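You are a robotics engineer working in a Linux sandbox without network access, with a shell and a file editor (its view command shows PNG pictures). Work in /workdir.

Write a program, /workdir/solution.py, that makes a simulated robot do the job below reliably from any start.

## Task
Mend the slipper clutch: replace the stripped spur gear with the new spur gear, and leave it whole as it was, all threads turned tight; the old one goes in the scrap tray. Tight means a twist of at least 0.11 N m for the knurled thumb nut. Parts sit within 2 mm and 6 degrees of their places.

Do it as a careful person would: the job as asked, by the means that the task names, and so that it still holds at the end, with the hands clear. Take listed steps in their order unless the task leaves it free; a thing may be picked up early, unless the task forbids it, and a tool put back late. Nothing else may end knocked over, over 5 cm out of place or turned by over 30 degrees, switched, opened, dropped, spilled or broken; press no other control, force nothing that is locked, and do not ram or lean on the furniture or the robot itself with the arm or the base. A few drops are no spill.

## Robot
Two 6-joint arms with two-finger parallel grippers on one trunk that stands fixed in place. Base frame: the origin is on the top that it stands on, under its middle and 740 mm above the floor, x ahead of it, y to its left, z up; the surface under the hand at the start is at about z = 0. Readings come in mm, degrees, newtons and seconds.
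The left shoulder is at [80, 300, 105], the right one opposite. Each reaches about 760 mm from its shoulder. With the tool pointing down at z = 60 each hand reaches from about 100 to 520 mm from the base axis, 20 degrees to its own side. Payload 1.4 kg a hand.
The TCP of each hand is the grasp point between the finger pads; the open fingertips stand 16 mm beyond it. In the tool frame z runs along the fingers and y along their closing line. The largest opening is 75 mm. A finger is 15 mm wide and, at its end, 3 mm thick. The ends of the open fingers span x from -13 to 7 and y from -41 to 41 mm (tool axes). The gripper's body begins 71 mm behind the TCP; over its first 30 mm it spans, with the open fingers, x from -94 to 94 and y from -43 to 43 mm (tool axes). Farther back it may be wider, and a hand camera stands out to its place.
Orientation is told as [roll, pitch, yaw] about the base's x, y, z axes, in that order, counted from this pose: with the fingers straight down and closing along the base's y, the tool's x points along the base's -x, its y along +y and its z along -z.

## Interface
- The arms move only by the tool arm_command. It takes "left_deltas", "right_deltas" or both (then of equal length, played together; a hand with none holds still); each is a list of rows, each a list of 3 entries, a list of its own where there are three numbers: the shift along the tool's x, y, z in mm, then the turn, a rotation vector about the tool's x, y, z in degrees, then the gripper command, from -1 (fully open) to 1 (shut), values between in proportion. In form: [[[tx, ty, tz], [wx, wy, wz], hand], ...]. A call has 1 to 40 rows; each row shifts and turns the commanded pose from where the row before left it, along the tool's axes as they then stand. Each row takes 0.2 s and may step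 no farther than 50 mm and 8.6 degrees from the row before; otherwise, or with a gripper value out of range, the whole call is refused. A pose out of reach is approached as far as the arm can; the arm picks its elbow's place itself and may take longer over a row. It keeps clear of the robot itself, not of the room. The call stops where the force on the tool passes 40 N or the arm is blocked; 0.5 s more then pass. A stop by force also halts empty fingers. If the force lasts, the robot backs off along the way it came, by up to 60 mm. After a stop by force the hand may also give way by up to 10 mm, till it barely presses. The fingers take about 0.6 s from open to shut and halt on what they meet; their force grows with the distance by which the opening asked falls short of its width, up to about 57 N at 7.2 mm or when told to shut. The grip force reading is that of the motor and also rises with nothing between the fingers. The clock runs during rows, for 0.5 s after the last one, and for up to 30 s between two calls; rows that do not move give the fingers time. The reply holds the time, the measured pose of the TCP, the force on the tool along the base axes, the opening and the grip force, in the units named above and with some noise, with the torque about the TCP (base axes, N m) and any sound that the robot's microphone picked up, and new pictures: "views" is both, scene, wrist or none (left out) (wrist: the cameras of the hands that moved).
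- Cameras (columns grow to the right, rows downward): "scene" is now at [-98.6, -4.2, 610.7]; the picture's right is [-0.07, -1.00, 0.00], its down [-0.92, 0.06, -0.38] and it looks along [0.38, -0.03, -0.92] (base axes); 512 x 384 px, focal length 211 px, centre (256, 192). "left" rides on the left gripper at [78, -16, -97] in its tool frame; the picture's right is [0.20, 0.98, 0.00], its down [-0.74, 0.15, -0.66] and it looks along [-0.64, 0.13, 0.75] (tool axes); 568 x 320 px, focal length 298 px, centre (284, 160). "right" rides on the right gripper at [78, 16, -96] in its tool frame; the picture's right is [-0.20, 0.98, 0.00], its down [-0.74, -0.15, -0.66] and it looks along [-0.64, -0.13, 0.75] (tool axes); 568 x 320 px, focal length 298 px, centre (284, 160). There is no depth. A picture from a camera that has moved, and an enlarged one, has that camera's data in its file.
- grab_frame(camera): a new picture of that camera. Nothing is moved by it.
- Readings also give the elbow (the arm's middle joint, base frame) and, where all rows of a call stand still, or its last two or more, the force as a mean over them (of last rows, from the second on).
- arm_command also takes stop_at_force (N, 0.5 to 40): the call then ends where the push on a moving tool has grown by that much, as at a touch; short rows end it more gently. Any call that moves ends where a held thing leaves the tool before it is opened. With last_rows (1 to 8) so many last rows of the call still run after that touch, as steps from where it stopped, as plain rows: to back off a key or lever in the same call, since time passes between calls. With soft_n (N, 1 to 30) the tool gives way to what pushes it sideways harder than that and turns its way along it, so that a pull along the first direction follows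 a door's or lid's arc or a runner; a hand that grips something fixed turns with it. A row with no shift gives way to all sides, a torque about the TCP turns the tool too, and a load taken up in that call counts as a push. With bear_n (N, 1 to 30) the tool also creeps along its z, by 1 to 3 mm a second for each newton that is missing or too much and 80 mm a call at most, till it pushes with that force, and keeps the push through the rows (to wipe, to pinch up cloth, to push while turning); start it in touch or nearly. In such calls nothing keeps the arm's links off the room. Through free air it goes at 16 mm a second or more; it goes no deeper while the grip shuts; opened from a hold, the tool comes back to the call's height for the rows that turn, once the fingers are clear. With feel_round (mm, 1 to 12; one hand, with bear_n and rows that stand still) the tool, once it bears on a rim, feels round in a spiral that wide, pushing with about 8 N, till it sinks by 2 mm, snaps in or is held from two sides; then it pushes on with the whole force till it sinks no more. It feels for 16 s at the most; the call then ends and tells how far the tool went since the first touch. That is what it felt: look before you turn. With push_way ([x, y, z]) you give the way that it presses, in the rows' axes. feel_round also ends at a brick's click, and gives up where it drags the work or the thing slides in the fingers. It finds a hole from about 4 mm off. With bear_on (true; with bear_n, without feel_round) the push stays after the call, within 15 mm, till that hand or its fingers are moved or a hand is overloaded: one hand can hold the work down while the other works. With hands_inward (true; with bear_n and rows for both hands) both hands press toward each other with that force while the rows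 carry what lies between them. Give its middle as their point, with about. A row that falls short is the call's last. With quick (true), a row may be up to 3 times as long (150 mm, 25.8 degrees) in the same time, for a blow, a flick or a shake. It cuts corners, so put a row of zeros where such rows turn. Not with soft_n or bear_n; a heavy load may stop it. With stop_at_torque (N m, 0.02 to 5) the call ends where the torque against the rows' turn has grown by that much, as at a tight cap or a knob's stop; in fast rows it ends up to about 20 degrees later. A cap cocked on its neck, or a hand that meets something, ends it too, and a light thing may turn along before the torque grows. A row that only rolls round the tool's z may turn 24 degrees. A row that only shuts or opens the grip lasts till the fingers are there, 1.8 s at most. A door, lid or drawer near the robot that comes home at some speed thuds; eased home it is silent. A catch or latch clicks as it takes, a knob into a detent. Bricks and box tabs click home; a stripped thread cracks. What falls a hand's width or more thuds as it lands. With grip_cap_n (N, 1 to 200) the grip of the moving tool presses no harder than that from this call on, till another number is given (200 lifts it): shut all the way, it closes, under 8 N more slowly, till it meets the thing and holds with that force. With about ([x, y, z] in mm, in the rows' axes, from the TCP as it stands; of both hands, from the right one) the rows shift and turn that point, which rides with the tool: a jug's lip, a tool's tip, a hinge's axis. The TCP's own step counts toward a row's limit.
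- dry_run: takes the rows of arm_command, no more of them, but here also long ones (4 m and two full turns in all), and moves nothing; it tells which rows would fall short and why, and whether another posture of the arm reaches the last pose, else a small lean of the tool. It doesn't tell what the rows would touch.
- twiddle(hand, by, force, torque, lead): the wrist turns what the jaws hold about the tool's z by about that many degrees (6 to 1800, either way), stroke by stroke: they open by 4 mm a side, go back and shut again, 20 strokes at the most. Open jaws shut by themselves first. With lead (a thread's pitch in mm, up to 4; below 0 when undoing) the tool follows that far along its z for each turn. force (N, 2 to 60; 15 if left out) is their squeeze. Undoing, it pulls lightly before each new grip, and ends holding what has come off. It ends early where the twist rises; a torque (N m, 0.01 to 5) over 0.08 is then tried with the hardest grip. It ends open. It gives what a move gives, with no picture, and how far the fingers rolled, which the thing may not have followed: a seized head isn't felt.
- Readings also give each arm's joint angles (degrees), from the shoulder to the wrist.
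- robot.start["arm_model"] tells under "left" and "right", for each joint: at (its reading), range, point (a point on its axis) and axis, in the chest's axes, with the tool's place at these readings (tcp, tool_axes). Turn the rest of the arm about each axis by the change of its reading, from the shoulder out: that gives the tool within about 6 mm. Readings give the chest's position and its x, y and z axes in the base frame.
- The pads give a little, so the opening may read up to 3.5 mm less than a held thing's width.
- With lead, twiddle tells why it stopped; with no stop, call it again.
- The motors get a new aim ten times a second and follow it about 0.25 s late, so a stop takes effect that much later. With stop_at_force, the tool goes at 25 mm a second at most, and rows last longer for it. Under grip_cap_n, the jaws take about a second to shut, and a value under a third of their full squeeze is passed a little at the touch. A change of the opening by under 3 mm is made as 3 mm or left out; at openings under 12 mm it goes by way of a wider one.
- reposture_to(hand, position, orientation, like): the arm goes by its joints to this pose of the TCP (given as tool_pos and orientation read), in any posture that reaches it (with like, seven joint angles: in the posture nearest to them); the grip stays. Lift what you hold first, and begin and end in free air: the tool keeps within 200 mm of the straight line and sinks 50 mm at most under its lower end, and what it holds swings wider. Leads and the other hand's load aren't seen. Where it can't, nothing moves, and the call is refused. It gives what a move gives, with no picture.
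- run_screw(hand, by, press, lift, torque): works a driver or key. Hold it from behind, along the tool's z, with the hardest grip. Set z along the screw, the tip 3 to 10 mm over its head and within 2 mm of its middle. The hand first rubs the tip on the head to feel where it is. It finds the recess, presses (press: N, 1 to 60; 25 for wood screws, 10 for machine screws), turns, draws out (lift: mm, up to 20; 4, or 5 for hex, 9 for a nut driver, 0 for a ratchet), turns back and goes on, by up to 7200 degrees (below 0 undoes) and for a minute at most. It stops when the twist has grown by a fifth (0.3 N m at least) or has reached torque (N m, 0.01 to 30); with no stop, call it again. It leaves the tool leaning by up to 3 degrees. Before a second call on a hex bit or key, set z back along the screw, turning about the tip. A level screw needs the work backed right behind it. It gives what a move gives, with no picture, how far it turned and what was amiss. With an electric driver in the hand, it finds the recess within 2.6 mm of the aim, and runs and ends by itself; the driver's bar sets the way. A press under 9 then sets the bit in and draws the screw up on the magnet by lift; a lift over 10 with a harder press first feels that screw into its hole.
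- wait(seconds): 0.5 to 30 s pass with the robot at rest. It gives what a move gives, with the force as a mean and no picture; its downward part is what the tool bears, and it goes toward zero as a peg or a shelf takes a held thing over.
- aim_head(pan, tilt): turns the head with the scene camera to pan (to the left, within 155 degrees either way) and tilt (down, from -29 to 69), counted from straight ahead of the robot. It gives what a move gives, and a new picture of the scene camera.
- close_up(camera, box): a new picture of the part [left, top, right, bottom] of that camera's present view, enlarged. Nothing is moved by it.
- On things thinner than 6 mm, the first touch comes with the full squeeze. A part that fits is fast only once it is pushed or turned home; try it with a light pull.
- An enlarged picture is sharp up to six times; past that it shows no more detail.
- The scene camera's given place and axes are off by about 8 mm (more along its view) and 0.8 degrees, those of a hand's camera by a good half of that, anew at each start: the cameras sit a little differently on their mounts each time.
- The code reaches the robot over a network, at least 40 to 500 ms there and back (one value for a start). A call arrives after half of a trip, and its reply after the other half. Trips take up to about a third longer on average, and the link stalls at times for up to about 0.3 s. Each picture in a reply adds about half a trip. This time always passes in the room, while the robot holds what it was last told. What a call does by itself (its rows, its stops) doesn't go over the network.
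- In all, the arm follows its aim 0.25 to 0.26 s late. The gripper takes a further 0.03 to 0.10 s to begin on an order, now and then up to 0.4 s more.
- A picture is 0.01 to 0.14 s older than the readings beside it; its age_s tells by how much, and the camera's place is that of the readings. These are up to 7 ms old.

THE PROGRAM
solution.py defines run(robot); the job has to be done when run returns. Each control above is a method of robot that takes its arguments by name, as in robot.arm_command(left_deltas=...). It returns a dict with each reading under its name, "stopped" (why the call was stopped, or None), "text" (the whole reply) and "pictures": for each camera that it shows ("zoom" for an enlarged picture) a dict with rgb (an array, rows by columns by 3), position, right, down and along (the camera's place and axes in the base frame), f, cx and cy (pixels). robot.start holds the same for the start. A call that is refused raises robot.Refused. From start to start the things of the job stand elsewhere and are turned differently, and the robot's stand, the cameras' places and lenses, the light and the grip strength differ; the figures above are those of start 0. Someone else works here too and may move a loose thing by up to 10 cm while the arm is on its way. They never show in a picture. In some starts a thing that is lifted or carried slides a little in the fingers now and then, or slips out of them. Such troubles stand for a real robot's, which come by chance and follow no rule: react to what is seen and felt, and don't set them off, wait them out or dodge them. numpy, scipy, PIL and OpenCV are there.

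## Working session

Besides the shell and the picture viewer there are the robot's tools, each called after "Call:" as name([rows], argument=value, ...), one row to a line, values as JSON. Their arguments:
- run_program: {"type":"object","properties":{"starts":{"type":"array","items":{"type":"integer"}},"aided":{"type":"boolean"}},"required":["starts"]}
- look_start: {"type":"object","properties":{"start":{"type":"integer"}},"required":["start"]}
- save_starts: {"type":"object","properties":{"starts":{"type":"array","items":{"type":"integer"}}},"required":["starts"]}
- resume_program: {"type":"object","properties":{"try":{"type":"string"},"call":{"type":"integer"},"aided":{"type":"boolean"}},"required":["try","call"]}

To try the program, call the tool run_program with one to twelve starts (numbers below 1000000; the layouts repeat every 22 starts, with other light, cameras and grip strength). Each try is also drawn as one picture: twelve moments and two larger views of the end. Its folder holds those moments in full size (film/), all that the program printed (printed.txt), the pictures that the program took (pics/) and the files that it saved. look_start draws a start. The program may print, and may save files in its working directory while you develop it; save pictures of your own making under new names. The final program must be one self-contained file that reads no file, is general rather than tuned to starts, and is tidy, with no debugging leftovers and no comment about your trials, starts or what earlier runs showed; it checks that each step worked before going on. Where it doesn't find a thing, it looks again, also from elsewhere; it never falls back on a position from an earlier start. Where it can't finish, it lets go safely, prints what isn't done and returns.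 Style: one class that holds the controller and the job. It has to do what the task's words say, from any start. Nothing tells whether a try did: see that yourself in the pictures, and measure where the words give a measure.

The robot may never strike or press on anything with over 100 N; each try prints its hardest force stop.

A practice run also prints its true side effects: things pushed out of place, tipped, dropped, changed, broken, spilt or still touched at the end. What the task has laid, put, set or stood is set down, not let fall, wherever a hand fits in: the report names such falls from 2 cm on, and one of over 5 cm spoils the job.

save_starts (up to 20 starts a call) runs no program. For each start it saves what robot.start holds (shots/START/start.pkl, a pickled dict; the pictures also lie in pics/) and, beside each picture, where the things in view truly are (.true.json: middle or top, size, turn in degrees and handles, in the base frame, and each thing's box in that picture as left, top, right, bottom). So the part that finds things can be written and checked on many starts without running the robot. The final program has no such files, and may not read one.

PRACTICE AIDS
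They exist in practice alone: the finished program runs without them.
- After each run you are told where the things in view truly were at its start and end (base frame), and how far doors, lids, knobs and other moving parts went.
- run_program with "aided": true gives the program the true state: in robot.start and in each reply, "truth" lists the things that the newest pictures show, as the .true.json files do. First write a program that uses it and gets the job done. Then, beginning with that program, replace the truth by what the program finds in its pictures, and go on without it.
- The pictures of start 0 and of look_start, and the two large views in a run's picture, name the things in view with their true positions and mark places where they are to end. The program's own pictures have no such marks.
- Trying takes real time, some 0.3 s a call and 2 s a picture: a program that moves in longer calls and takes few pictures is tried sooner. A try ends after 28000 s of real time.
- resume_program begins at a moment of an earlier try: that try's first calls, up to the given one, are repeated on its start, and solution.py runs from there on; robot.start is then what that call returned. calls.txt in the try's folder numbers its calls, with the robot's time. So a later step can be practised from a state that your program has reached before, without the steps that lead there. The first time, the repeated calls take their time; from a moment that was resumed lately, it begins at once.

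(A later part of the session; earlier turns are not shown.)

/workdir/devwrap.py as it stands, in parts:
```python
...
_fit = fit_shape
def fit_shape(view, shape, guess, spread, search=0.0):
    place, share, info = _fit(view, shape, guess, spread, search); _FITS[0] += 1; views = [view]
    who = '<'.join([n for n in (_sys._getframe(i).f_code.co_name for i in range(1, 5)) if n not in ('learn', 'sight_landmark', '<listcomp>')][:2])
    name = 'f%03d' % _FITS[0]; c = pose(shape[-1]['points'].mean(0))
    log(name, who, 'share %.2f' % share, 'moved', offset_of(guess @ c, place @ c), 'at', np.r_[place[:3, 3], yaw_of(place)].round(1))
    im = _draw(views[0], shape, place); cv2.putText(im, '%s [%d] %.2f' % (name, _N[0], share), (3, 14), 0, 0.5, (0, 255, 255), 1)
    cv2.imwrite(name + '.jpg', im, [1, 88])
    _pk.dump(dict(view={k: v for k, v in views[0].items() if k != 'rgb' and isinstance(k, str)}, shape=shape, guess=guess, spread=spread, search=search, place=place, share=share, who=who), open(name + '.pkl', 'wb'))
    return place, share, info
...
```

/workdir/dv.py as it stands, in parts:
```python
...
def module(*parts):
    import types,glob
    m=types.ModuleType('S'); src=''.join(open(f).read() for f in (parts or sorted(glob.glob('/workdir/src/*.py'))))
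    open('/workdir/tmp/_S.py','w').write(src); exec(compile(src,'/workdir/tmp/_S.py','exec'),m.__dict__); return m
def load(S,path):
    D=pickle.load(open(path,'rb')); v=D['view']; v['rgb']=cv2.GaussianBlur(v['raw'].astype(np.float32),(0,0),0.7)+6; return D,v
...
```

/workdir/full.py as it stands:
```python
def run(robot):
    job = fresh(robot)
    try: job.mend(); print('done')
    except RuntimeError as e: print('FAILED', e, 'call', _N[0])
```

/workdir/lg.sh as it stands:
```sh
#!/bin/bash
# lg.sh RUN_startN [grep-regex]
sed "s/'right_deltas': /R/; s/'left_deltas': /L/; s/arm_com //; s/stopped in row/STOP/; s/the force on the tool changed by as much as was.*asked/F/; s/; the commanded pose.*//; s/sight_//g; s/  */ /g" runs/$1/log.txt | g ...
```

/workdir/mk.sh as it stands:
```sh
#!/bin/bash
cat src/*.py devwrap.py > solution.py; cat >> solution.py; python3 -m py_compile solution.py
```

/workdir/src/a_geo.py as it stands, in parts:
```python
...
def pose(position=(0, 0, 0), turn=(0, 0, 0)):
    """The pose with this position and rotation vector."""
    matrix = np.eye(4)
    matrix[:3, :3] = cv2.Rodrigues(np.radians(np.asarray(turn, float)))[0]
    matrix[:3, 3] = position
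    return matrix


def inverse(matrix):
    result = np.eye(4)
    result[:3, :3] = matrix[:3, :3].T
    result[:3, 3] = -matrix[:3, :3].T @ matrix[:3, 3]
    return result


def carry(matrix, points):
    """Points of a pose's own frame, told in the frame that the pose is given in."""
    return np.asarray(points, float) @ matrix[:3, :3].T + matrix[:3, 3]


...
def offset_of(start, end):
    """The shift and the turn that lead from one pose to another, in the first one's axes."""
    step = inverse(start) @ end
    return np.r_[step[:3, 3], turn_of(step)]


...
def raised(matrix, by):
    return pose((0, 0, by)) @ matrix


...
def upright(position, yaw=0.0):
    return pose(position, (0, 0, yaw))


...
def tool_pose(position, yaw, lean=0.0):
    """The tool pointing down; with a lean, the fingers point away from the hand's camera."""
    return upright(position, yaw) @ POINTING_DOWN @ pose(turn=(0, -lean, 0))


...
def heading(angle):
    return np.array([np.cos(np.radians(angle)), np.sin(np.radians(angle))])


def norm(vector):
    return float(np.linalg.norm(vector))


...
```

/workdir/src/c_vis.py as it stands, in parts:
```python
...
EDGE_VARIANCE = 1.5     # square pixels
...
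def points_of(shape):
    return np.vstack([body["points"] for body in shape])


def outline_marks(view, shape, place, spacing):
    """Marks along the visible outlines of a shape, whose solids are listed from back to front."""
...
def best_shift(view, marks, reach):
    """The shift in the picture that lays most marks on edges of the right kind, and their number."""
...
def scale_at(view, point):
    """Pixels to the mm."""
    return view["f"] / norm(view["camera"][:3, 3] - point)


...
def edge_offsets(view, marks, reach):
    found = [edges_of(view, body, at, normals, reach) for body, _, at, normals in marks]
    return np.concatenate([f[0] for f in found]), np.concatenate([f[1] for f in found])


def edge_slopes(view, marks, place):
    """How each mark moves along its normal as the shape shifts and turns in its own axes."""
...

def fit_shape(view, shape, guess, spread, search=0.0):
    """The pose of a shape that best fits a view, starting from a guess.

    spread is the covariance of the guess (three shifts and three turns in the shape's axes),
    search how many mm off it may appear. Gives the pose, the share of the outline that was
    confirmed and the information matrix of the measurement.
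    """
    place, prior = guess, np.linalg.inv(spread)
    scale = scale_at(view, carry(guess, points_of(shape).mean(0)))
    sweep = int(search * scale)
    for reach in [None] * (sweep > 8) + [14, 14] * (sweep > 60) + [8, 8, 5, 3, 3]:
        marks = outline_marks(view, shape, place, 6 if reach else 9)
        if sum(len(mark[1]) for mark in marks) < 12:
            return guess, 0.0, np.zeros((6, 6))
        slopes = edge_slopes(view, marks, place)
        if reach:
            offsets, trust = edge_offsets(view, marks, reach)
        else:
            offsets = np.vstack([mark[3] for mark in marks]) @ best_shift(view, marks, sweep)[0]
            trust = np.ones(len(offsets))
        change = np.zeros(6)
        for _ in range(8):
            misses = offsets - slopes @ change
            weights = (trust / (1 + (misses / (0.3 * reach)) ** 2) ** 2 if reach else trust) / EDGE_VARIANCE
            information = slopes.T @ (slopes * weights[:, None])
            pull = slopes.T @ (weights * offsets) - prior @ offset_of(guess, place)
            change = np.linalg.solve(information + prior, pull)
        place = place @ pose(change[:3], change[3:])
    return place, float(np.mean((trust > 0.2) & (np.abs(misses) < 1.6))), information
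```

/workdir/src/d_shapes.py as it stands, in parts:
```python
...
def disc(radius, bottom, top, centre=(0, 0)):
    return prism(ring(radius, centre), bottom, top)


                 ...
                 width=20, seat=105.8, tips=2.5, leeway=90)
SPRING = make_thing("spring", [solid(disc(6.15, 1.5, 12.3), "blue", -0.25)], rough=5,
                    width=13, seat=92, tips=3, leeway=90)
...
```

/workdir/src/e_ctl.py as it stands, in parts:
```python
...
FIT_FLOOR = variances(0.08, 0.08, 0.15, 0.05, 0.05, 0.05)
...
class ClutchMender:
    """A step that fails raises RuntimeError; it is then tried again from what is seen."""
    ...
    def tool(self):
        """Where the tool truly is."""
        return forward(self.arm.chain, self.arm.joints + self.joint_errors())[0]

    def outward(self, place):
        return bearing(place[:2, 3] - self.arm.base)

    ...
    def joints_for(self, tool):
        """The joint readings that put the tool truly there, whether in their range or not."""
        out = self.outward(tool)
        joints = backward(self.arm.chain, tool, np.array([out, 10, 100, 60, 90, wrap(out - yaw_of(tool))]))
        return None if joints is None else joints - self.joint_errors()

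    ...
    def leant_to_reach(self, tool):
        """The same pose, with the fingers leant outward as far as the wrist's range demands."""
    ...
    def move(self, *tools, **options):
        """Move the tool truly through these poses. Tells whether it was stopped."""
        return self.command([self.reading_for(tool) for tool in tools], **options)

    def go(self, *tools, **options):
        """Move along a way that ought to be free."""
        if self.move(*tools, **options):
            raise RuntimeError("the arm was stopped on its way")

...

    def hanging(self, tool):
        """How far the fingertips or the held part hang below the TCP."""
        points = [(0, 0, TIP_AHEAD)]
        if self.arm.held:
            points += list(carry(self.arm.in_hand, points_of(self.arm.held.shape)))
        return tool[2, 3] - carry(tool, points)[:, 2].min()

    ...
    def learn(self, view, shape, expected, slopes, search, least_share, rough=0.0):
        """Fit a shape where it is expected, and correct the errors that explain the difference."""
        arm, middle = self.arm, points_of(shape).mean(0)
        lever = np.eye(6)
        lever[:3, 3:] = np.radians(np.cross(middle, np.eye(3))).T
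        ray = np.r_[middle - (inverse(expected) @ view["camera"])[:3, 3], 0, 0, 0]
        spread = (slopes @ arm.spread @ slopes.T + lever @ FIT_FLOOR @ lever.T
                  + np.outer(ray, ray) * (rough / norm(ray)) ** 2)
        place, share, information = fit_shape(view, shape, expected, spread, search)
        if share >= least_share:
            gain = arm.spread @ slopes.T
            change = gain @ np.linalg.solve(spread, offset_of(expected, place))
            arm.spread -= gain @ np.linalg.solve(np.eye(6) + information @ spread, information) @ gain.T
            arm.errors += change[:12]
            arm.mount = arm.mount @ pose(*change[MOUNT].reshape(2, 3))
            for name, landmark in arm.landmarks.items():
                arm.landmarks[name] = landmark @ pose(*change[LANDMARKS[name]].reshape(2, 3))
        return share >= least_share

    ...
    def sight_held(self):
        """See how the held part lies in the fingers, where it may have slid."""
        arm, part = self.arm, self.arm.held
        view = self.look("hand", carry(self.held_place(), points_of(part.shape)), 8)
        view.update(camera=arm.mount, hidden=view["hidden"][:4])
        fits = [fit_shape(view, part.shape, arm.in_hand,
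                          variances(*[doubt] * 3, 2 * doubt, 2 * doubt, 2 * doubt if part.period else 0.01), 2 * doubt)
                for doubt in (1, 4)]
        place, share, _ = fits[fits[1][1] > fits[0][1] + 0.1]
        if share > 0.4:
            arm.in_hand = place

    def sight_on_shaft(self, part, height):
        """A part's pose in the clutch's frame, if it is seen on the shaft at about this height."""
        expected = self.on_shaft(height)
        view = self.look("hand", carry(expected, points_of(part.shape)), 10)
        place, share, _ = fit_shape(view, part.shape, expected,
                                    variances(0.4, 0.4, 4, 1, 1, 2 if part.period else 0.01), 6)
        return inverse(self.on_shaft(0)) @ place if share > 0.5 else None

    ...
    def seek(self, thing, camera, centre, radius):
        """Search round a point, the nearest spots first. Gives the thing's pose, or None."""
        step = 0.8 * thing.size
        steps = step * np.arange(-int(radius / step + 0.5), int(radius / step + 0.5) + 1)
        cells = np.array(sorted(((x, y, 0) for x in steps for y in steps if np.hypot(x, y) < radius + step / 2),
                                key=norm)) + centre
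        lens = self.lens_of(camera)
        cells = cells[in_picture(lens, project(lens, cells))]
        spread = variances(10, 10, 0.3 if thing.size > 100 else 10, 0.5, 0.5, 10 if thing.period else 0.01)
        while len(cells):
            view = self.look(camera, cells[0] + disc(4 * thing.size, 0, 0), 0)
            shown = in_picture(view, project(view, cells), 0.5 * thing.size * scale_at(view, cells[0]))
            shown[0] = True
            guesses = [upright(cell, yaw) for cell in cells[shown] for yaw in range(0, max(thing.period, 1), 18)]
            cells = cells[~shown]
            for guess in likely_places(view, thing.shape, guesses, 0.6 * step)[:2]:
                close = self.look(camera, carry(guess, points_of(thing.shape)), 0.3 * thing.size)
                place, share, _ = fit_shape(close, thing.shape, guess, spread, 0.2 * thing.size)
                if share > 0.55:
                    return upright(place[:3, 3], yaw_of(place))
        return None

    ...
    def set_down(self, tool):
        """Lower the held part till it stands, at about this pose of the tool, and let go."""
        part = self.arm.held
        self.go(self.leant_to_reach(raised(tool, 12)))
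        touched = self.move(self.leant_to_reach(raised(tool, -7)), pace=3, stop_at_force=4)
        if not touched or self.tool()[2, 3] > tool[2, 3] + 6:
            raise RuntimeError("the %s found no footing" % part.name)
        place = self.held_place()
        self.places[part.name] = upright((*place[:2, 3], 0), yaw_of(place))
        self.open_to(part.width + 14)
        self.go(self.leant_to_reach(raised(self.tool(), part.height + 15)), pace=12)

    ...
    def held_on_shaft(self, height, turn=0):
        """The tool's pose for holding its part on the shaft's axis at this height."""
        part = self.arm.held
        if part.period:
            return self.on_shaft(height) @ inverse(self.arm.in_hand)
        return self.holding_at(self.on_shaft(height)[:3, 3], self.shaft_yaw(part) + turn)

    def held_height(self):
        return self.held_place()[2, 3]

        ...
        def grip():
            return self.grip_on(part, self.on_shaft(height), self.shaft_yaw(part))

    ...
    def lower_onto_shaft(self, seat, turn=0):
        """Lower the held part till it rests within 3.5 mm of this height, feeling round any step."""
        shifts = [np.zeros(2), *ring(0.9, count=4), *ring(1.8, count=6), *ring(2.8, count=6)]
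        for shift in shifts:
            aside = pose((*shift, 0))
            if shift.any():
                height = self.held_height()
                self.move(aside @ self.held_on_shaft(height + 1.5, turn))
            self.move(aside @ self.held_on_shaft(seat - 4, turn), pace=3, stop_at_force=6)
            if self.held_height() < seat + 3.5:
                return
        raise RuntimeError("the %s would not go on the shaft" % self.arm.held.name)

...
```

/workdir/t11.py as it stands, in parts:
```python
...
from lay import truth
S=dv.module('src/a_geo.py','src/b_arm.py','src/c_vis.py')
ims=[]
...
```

View /workdir/tmp/a.png

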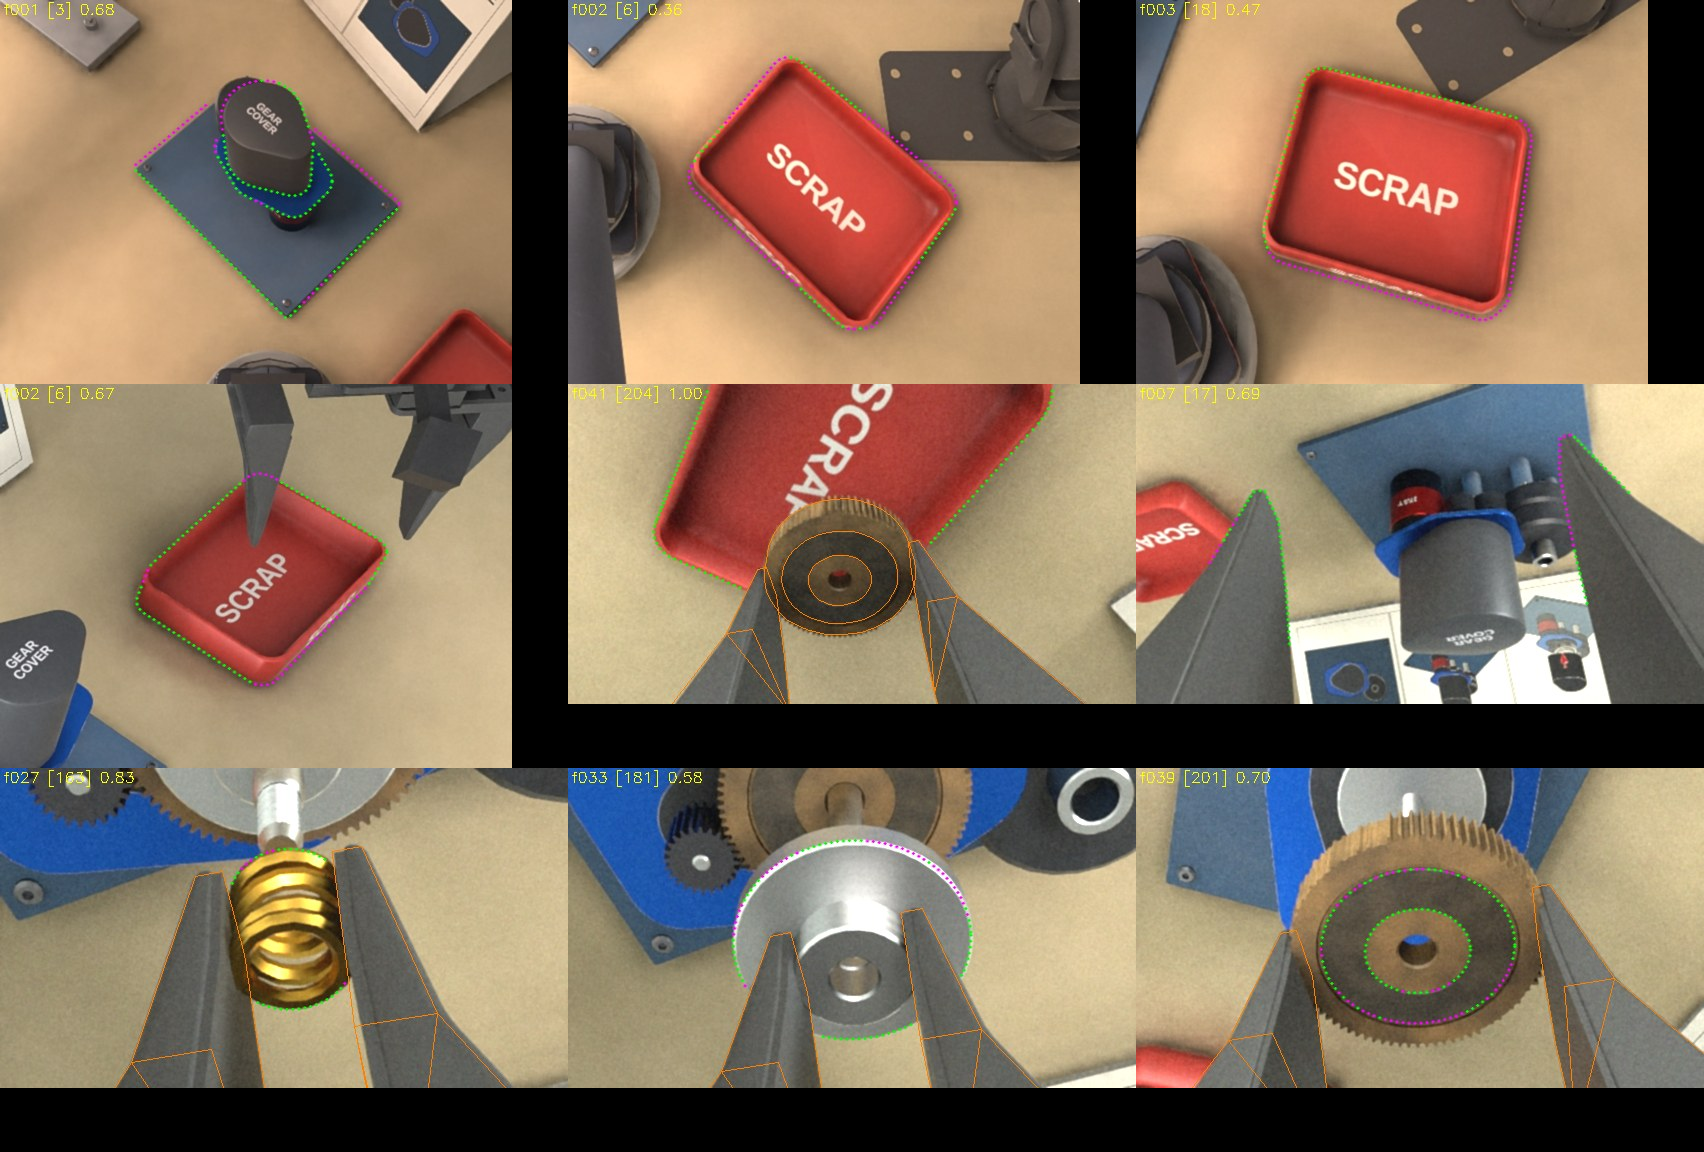

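```bash
cd /workdir && python3 - <<'EOF'
s=open('src/c_vis.py').read()
a=s.index('def fit_shape')
s=s[:a]+'''def fit_shape(view, shape, guess, spread, search, rough):
    """The pose of a shape that best fits a view, starting from a guess.

    spread is the covariance of the guess (three shifts and three turns in the shape's axes),
    search how many mm off it may appear, and rough how many mm nearer or farther it may seem than
    it is. Gives the pose, the share of the outline that was confirmed and the information matrix
    of the measurement.
    """
    middle = points_of(shape).mean(0)
    ray = np.r_[middle - (inverse(guess) @ view["camera"])[:3, 3], 0, 0, 0]
    seeming = np.outer(ray, ray) * (rough / norm(ray)) ** 2
    place, prior = guess, np.linalg.inv(spread + seeming)
    sweep = int(search * scale_at(view, carry(guess, middle)))
    for reach in [None] * (sweep > 8) + [14, 14] * (sweep > 60) + [8, 8, 5, 3, 3]:
        marks = outline_marks(view, shape, place, 6 if reach else 9)
        if sum(len(mark[1]) for mark in marks) < 12:
            return guess, 0.0, np.zeros((6, 6))
        slopes = edge_slopes(view, marks, place)
        if reach:
            offsets, trust = edge_offsets(view, marks, reach)
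        else:
            offsets = np.vstack([mark[3] for mark in marks]) @ best_shift(view, marks, sweep)[0]
            trust = np.ones(len(offsets))
        change = np.zeros(6)
        for _ in range(8):
            misses = offsets - slopes @ change
            weights = (trust / (1 + (misses / (0.3 * reach)) ** 2) ** 2 if reach else trust) / EDGE_VARIANCE
            information = slopes.T @ (slopes * weights[:, None])
            pull = slopes.T @ (weights * offsets) - prior @ offset_of(guess, place)
            change = np.linalg.solve(information + prior, pull)
        place = place @ pose(change[:3], change[3:])
    change = spread @ prior @ offset_of(guess, place)
    share = float(np.mean((trust > 0.2) & (np.abs(misses) < 1.6)))
    return guess @ pose(change[:3], change[3:]), share, np.linalg.solve(np.eye(6) + information @ seeming, information)
'''
open('src/c_vis.py','w').write(s)

s=open('src/e_ctl.py').read()
s=s.replace('''        arm, middle = self.arm, points_of(shape).mean(0)
        lever = np.eye(6)
        lever[:3, 3:] = np.radians(np.cross(middle, np.eye(3))).T
        ray = np.r_[middle - (inverse(expected) @ view["camera"])[:3, 3], 0, 0, 0]
        spread = (slopes @ arm.spread @ slopes.T + lever @ FIT_FLOOR @ lever.T
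                  + np.outer(ray, ray) * (rough / norm(ray)) ** 2)
        place, share, information = fit_shape(view, shape, expected, spread, search)
''','''        arm, lever = self.arm, np.eye(6)
        lever[:3, 3:] = np.radians(np.cross(points_of(shape).mean(0), np.eye(3))).T
        spread = slopes @ arm.spread @ slopes.T + lever @ FIT_FLOOR @ lever.T
        place, share, information = fit_shape(view, shape, expected, spread, search, rough)
''')
s=s.replace("2 * doubt if part.period else 0.01), 2 * doubt)","2 * doubt if part.period else 0.01), 2 * doubt, part.rough)")
s=s.replace("2 if part.period else 0.01), 6)","2 if part.period else 0.01), 6, part.rough)")
s=s.replace("fit_shape(close, thing.shape, guess, spread, 0.2 * thing.size)","fit_shape(close, thing.shape, guess, spread, 0.2 * thing.size,\n                                            20 if camera == \"scene\" else thing.rough + 1)")
s=s.replace('''    def hanging(self''','''    def lower(self, tool, within):
        """Feel the way down to this pose and a little past it. Tells whether the tool came to rest
        within so many mm above it. The joints' friction can feel like a touch, so an early touch
        is tried again with more force."""
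        for force in (4, 7, 10):
            self.move(raised(tool, -within), pace=3, stop_at_force=force)
            if self.tool()[2, 3] < tool[2, 3] + within:
                return True
        return False

    def hanging(self''')
s=s.replace('''        touched = self.move(self.leant_to_reach(raised(tool, -7)), pace=3, stop_at_force=4)
        if not touched or self.tool()[2, 3] > tool[2, 3] + 6:
''','''        if not self.lower(tool, 4):
''')
s=s.replace('''            self.move(aside @ self.held_on_shaft(seat - 4, turn), pace=3, stop_at_force=6)
            if self.held_height() < seat + 3.5:
                return
''','''            if self.lower(aside @ self.held_on_shaft(seat, turn), 3):
                return
''')
open('src/e_ctl.py','w').write(s)
s=open('devwrap.py').read()
s=s.replace("def fit_shape(view, shape, guess, spread, search=0.0):\n    place, share, info = _fit(view, shape, guess, spread, search)","def fit_shape(view, shape, guess, spread, search, rough):\n    place, share, info = _fit(view, shape, guess, spread, search, rough)").replace("search=search, place","search=search, rough=rough, place")
s=s.replace("range(1, 5)) if n not in ('learn',","range(1, 5)) if n not in ('learn', 'fit_shape', 'g',")
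open('devwrap.py','w').write(s)
s=open('src/d_shapes.py').read()
s=s.replace("disc(6.15, 1.5, 12.3)","disc(6.1, 1.6, 12.2)")
open('src/d_shapes.py','w').write(s)
EOF
grep -n "go(.*stop_at_force\|move(.*stop_at_force" src/e_ctl.py; grep -c "STOP" runs/021_start1/log.txt;  ./lg.sh 021_start1 'stop_at_force'
```

```text
162:            self.move(raised(tool, -within), pace=3, stop_at_force=force)
505:        self.go(raised(grip(), 5), pace=5, stop_at_force=8)
509:        self.move(grip(), pace=3, stop_at_force=6)
575:        self.go(raised(grip(), 4), pace=5, stop_at_force=8)
577:        self.move(grip(), pace=3, stop_at_force=8)
623:            self.go(self.held_on_shaft(height), pace=5, stop_at_force=8)
0
[31 49s] {R11, 'stop_at_force': 8} [312.9, -125.8, 96.8] [2.3, 1.7, -45.0] F [0.6, 0.6, 1.1] T [-0.01, 0.05, 0.01] w 67.1 0.2 
[33 51s] {R2, 'stop_at_force': 8} [312.9, -126.1, 91.8] [2.3, 1.7, -45.0] F [-1.9, -0.6, -0.1] T [-0.03, 0.02, -0.01] w 67.1 0.1 
[45 69s] {R7, 'stop_at_force': 4} [265.6, -280.6, 28.4] [2.2, -1.2, 4.8] F [-2.1, -0.9, -0.7] T [0.03, 0.02, -0.04] w 52.8 34.3 STOP 6 (right hand): F
[51 80s] {R5, 'stop_at_force': 8} [313.0, -126.1, 125.8] [2.6, -1.4, 34.4] F [-0.9, -1.7, -0.6] T [0.01, 0.08, 0.0] w 33.9 0.0 
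[53 82s] {R2, 'stop_at_force': 8} [313.2, -125.8, 121.8] [2.6, -1.5, 34.4] F [1.8, 0.8, 0.8] T [-0.03, 0.0, -0.02] w 33.9 0.0 
[151 310s] {R7, 'stop_at_force': 4} [163.9, -48.2, 15.1] [3.0, -1.4, 66.7] F [0.1, -0.8, 1.8] T [-0.01, 0.01, 0.0] w 18.7 34.6 STOP 6 (right hand): F
[157 320s] {R7, 'stop_at_force': 8} [311.3, -124.7, 113.7] [2.2, -1.8, 34.7] F [1.4, 0.7, 1.4] T [-0.01, 0.0, 0.04] w 26.8 0.0 
[159 321s] {R2, 'stop_at_force': 8} [311.7, -125.1, 110.3] [2.2, -1.8, 34.6] F [-0.1, -0.2, 0.2] T [0.02, 0.01, -0.02] w 26.8 0.1 
[169 337s] {R7, 'stop_at_force': 4} [110.0, 8.6, 17.1] [2.2, -0.9, 80.3] F [0.9, -0.5, -0.1] T [0.02, -0.02, -0.01] w 11.2 36.3 STOP 7 (right hand): F
[175 348s] {R9, 'stop_at_force': 8} [311.8, -126.1, 103.0] [2.4, -1.4, 34.5] F [2.3, 0.9, 0.9] T [0.02, 0.02, -0.02] w 30.4 0.0 
[177 350s] {R2, 'stop_at_force': 8} [312.0, -126.3, 99.8] [2.4, -1.4, 34.5] F [0.5, 0.9, 0.7] T [-0.02, 0.0, -0.03] w 30.4 0.0 
[187 366s] {R7, 'stop_at_force': 4} [357.3, -391.5, 21.3] [3.2, -0.8, -17.5] F [-0.1, 0.7, 0.3] T [-0.01, 0.03, 0.0] w 15.6 37.0 STOP 6 (right hand): F
[193 380s] {R12, 'stop_at_force': 8} [313.0, -126.5, 94.5] [3.3, 0.5, -14.6] F [0.9, -0.8, 0.9] T [-0.01, 0.01, -0.05] w 56.8 0.1 
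[195 382s] {R2, 'stop_at_force': 8} [312.2, -126.6, 90.2] [3.3, 0.6, -14.5] F [-0.2, 0.7, 1.1] T [0.0, 0.0, 0.0] w 56.8 0.0 
[207 399s] {R7, 'stop_at_force': 4} [470.3, -310.8, 30.4] [2.4, -2.4, -1.3] F [1.7, 0.1, 0.2] T [-0.04, 0.01, 0.01] w 41.8 34.8 STOP 2 (right hand): F
```

```bash
cd /workdir && python3 - <<'EOF'
s=open('src/e_ctl.py').read()
a=s.index('    def lower(self'); b=s.index('    def hanging(self')
s=s[:a]+'''    def lower(self, tool, past=0.0, pace=3):
        """Feel the way down to this pose, or a little past it. Tells whether the tool got there.

        The joints' friction can feel like a touch, so an early touch is tried with more force.
        """
        for force in (4, 8, 13):
            self.move(raised(tool, -past), pace=pace, stop_at_force=force)
            if self.tool()[2, 3] < tool[2, 3] + (3.0 if past else 1.5):
                return True
        return False

    def descend(self, tool):
        """Come down along a way that ought to be free, but may not be."""
        if not self.lower(tool, pace=5):
            raise RuntimeError("the hand met something on its way down")

'''+s[b:]
s=s.replace("self.go(raised(grip(), 5), pace=5, stop_at_force=8)","self.descend(raised(grip(), 5))")
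s=s.replace("self.move(grip(), pace=3, stop_at_force=6)","self.lower(grip())")
s=s.replace("self.go(raised(grip(), 4), pace=5, stop_at_force=8)","self.descend(raised(grip(), 4))")
s=s.replace("self.move(grip(), pace=3, stop_at_force=8)","self.lower(grip())")
s=s.replace("self.go(self.held_on_shaft(height), pace=5, stop_at_force=8)","self.descend(self.held_on_shaft(height))")
s=s.replace("if not self.lower(tool, 4):","if not self.lower(tool, 5):").replace("self.held_on_shaft(seat, turn), 3)","self.held_on_shaft(seat, turn), 4)")
s=s.replace("within 3.5 mm of this height","at about this height")
open('src/e_ctl.py','w').write(s)
EOF
./mk.sh < full.py
```

```text
(no output)
```

Call:
run_program(starts=[1,0,4], aided=true)

```text
start 1: the program ran to its end; ended at 351 s after 176 calls; force stops 0; side effects: none; picture: runs/022_start1/film.png
truly, at the start (base frame, mm): new spur gear middle [60.0, -106.0, 24.0], turned -39.0 degrees; gear cover middle [320.0, -136.0, 92.0], turned -45.0 degrees; scrap tray top [467.0, -311.0, 4.0], turned -45.0 degrees; scrap tray middle [467.0, -311.0, 13.0], turned -45.0 degrees; leaflet middle [509.0, 35.0, 133.0], turned -48.0 degrees; peg block middle [101.0, -139.0, 13.0], turned -39.0 degrees
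truly, at the end (base frame, mm): new spur gear middle [60.0, -106.0, 24.0], turned -39.0 degrees; slipper plate middle [315.0, -131.0, 86.0], turned -45.0 degrees; knurled thumb nut middle [173.0, -50.0, 5.0], turned -71.0 degrees; gear cover middle [277.0, -286.0, 29.0], turned 3.0 degrees; stripped spur gear middle [315.0, -131.0, 76.0], turned -45.0 degrees; scrap tray top [467.0, -311.0, 4.0], turned -45.0 degrees; peg block middle [101.0, -139.0, 13.0], turned -39.0 degrees; leaflet middle [509.0, 35.0, 133.0], turned -48.0 degrees; scrap tray middle [467.0, -311.0, 13.0], turned -45.0 degrees
FAILED the hand met something on its way down call 176

start 0: the program ran to its end; ended at 38 s after 31 calls; force stops 0; side effects: none; picture: runs/022_start0/film.png
truly, at the start (base frame, mm): new spur gear middle [407.0, 239.0, 24.0], turned -129.0 degrees; gear cover middle [182.0, -2.0, 92.0], turned -135.0 degrees; scrap tray top [7.0, -148.0, 4.0], turned -135.0 degrees; peg block middle [374.0, 199.0, 13.0], turned -129.0 degrees; leaflet middle [465.0, -81.0, 133.0], turned -146.0 degrees; scrap tray middle [7.0, -148.0, 13.0], turned -135.0 degrees; duct tape middle [99.0, -587.0, 24.0], turned -135.0 degrees
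truly, at the end (base frame, mm): new spur gear middle [407.0, 239.0, 24.0], turned -129.0 degrees; gear cover middle [182.0, -2.0, 92.0], turned -135.0 degrees; scrap tray top [7.0, -148.0, 4.0], turned -135.0 degrees; scrap tray middle [7.0, -148.0, 13.0], turned -135.0 degrees; leaflet middle [465.0, -81.0, 133.0], turned -146.0 degrees; peg block middle [374.0, 199.0, 13.0], turned -129.0 degrees; duct tape middle [99.0, -587.0, 24.0], turned -135.0 degrees
FAILED a place is out of reach call 31

start 4: the program ran to its end; ended at 361 s after 181 calls; force stops 0; side effects: none; picture: runs/022_start4/film.png
truly, at the start (base frame, mm): new spur gear middle [143.0, 166.0, 24.0], turned -83.0 degrees; gear cover middle [284.0, -101.0, 92.0], turned -45.0 degrees; scrap tray top [431.0, -276.0, 4.0], turned -45.0 degrees; scrap tray middle [431.0, -276.0, 13.0], turned -45.0 degrees; leaflet middle [551.0, -6.0, 133.0], turned -38.0 degrees; peg block middle [150.0, 114.0, 13.0], turned -83.0 degrees
truly, at the end (base frame, mm): new spur gear middle [143.0, 166.0, 24.0], turned -83.0 degrees; slipper plate middle [279.0, -95.0, 86.0], turned -45.0 degrees; slipper spring middle [279.0, -95.0, 99.0], turned -45.0 degrees; gear cover middle [239.0, -252.0, 29.0], turned 15.0 degrees; stripped spur gear middle [279.0, -95.0, 76.0], turned -45.0 degrees; scrap tray top [431.0, -276.0, 4.0], turned -45.0 degrees; scrap tray middle [431.0, -276.0, 13.0], turned -45.0 degrees; peg block middle [150.0, 114.0, 13.0], turned -83.0 degrees; leaflet middle [551.0, -6.0, 133.0], turned -38.0 degrees
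FAILED the hand met something on its way down call 181
```

```bash
cd /workdir; ./lg.sh 022_start1 | tail -9; ./lg.sh 022_start4 | tail -9;  ./lg.sh 022_start0 | tail -24
```

```text
[170 341s] >>> take_off slipper plate
[171 342s] {R4} [105.6, 4.8, 41.9] [2.3, -1.6, 80.4] F [0.9, 0.4, -1.0] T [0.01, 0.01, 0.01] w 30.4 0.2 
[172 346s] {R18} [311.5, -124.7, 146.3] [2.3, -1.5, 33.8] F [-2.7, -2.1, -1.3] T [-0.01, -0.01, -0.01] w 30.4 0.0 
[173 346s] f031 clutch share 0.92 moved [ 0.28 -0.42 0.03 -0.08 0.01 -0.05] at [ 308.1 -136.5 0. -45.3]
[174 348s] {R9, 'stop_at_force': 4} [311.2, -124.9, 133.9] [2.3, -1.2, 33.6] F [0.1, -0.4, -0.8] T [-0.02, -0.03, 0.03] w 30.4 0.0 STOP 5 (right hand): F
[175 350s] {R6, 'stop_at_force': 8} [312.3, -125.4, 106.1] [2.3, -1.8, 33.5] F [-1.1, 0.3, 0.9] T [0.0, -0.02, 0.01] w 30.4 0.0 
[176 351s] {R1, 'stop_at_force': 13} [312.3, -125.4, 106.2] [2.3, -1.8, 33.5] F [-2.4, 0.0, 0.1] T [0.0, 0.03, 0.01] w 30.4 0.0 
[176 351s] !!! take_off the hand met something on its way down
[176 351s] !!! handle the hand met something on its way down
[175 351s] >>> take_off spring
[176 353s] {R4} [137.8, -43.9, 44.7] [0.3, 1.5, 75.5] F [0.2, -0.3, -0.8] T [0.01, -0.02, 0.01] w 26.5 0.0 
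[177 357s] {R15} [280.0, -99.0, 150.3] [0.0, 1.0, 44.0] F [-2.8, -1.8, -1.8] T [0.06, 0.02, 0.02] w 26.5 0.2 
[178 357s] f026 clutch share 0.91 moved [-0.05 -0.91 0.28 -0.15 0.02 0.01] at [279.5 -90.5 0.3 -44. ]
[179 358s] {R7, 'stop_at_force': 4} [280.0, -99.2, 144.2] [0.0, 1.1, 44.0] F [0.8, -0.3, -0.7] T [0.01, 0.01, 0.02] w 26.5 0.1 STOP 3 (right hand): F
[180 360s] {R6, 'stop_at_force': 8} [283.8, -97.2, 117.3] [0.3, 0.8, 43.6] F [0.6, 1.3, -0.1] T [-0.01, 0.02, -0.03] w 26.5 0.0 
[181 361s] {R1, 'stop_at_force': 13} [283.8, -97.3, 117.3] [0.3, 0.8, 43.6] F [0.7, 0.5, 1.5] T [-0.01, 0.0, -0.01] w 26.5 0.1 
[181 361s] !!! take_off the hand met something on its way down
[181 361s] !!! handle the hand met something on its way down
[6 17s] >>> map_table
[7 21s] aim_hea {'pan': 0, 'tilt': 62} [399.5, 298.3, 117.9] [-0.2, -0.5, 0.2] F [-0.6, 0.6, -0.2] T [0.0, -0.01, -0.02] w 75.1 0.1 
[7 21s] <<< map_table True
[7 21s] >>> seek new gear
[9 21s] f003 seek<seek_in_scene share 0.21 moved [ 2.99 0.91 0.42 -0.01 0. -0. ] at [151.1 -8.7 20.4 0. ]
[11 21s] f004 seek<seek_in_scene share 0.22 moved [ 2.14 0.3 0.98 -0. -0. 0. ] at [ -13.8 -195.6 21. 0. ]
[12 21s] f005 seek<seek_in_scene share 0.16 moved [-0.28 2.34 -0.48 0. -0. 0. ] at [ 10.8 -114.4 19.5 0. ]
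[14 21s] f006 seek<seek_in_scene share 0.35 moved [ 1.2 -1.66 -1.63 -0. 0.01 -0. ] at [395.5 -62.2 18.4 -0. ]
[15 21s] f007 seek<seek_in_scene share 0.29 moved [-0.9 -0.97 -0.87 0.01 0.01 -0. ] at [ 423.9 -145.5 19.1 -0. ]
[20 21s] f008 seek<seek_in_scene share 1.00 moved [ 0.8 1.26 -1.06 0.03 0. -0. ] at [388.7 244. 18.9 -0. ]
[20 21s] <<< seek [388.74 243.96 18.94 0. 0. -0. ]
[20 21s] >>> work_with left
[21 26s] {L4} [399.5, 298.3, 117.9] [-0.2, -0.5, 0.2] F [-0.9, 1.0, -1.1] T [0.01, 0.02, 0.02] w 75.1 0.0 
[22 28s] {L7} [210.5, 298.3, 159.9] [0.0, -14.8, -0.2] F [0.6, -0.3, 2.1] T [0.01, -0.06, 0.0] w 75.1 0.1 
[23 28s] f009 fingers<work_with share 0.91 moved [-2.78 0.93 -3.23 -0.43 0.11 0.22] at [-2.5 1.2 -2.9 0.2]
[24 32s] {L14} [115.6, 160.4, 160.8] [0.4, -14.7, -68.0] F [-0.3, 0.1, 0.5] T [0.04, 0.02, 0.05] w 75.1 0.0 
[25 32s] f010 fingers<work_with share 0.75 moved [-0.05 0.01 0. -0.03 0.07 0.03] at [0. 0. 0. 0.]
[26 34s] {L4} [148.9, 76.3, 152.6] [-0.2, -0.2, -68.8] F [-0.5, 1.4, -0.8] T [0.03, 0.04, 0.03] w 75.1 0.1 
[27 34s] f011 clutch share 0.86 moved [ 9.3 21.36 7.7 3.97 -1.05 -0.63] at [ 185.8 -16.1 7.8 -135.4]
[28 36s] {L5} [154.8, 8.6, 156.5] [-2.1, -3.4, -29.2] F [-0.4, 1.8, -1.9] T [0.0, -0.01, -0.02] w 75.1 0.1 
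[29 36s] f012 clutch share 0.83 moved [-0.2 2.18 -1.13 0.24 0.16 0.26] at [ 176.7 5.4 -1.1 -134.8]
[30 37s] {L4} [137.2, -8.2, 155.6] [-3.3, -2.2, 0.6] F [0.4, -1.9, 1.0] T [0.03, 0.03, -0.01] w 75.1 0.1 
[31 37s] f013 clutch share 0.93 moved [ 0.07 -0.28 -0.03 -0. 0.1 -0.13] at [ 171.6 9.6 -0. -134.6]
[31 37s] !!! work_with a place is out of reach
```

```bash
cd /workdir && stat -c '%y %n' runs/022_start*/map1.png runs/022_start*/log.txt | cut -c12-19,36-; cat > t18.py <<'EOF'
import dv,pickle,numpy as np,types
S=dv.module(); np.set_printoptions(precision=1,suppress=True)
d=pickle.load(open('shots/0/start.pkl','rb')); job=S.ClutchMender(types.SimpleNamespace(start=d)); job.arm=job.arms[0]
print(job.arm.chain['range'].T, job.arm.base)
C=S.upright((171.6,9.6,0),-135)
for side,back in ((0,70),(40,30),(70,45),(-40,30),(-70,45)):
    yaw=job.outward(C)+side; t=S.tool_pose((*(C[:2,3]-back*S.heading(yaw)),152),yaw)
    print(side,job.joints_for(t))
EOF
python3 t18.py;  ./lg.sh 022_start0 | tail -3
```

```text
22:35:01 runs/022_start0/map1.png
22:35:01 runs/022_start1/map1.png
22:35:01 runs/022_start4/map1.png
22:36:15 runs/022_start0/log.txt
22:44:02 runs/022_start1/log.txt
22:44:19 runs/022_start4/log.txt
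[[-148.  -88.    2.  -88.    2. -118.]
 [ 173.  118.  175.   88.  178.  118.]] [ 59.9 299.9]
0 [69.   3.  95.4 81.6 90.   0. ]
40 [67.4 11.2 86.1 82.7 90.  38.4]
70 [69.1  8.7 89.1 82.2 90.  70.2]
-40 [ 70.6  11.2  86.1  82.7  90.  321.6]
-70 [ 68.8   8.7  89.1  82.2  90.  289.8]
[30 37s] {L4} [137.2, -8.2, 155.6] [-3.3, -2.2, 0.6] F [0.4, -1.9, 1.0] T [0.03, 0.03, -0.01] w 75.1 0.1 
[31 37s] f013 clutch share 0.93 moved [ 0.07 -0.28 -0.03 -0. 0.1 -0.13] at [ 171.6 9.6 -0. -134.6]
[31 37s] !!! work_with a place is out of reach
```

```bash
cd /workdir && ls && wc -l src/*.py && cat mk.sh lg.sh full.py
```

```text
__pycache__
ba.py
devwrap.py
dv.py
fits.py
full.py
kin.py
lay.py
lg.sh
lib0.py
mk.sh
old
pics
probe1.py
runs
shots
show.py
solution.py
src
start0
t1.py
t10.py
t11.py
t12.py
t13.py
t14.py
t15.py
t16.py
t17.py
t18.py
t2.py
t3.py
t4.py
t5.py
t6.py
t7.py
t8.py
t9.py
tmp
  136 src/a_geo.py
   45 src/b_arm.py
  206 src/c_vis.py
   71 src/d_shapes.py
  767 src/e_ctl.py
 1225 total
#!/bin/bash
cat src/*.py devwrap.py > solution.py; cat >> solution.py; python3 -m py_compile solution.py
#!/bin/bash
# lg.sh RUN_startN [grep-regex]
sed "s/'right_deltas': /R/; s/'left_deltas': /L/; s/arm_com //; s/stopped in row/STOP/; s/the force on the tool changed by as much as was.*asked/F/; s/; the commanded pose.*//; s/sight_//g; s/  */ /g" runs/$1/log.txt | grep -E "${2:-.}" | cut -c1-${W:-170}
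def run(robot):
    job = fresh(robot)
    try: job.mend(); print('done')
    except RuntimeError as e: print('FAILED', e, 'call', _N[0])
```

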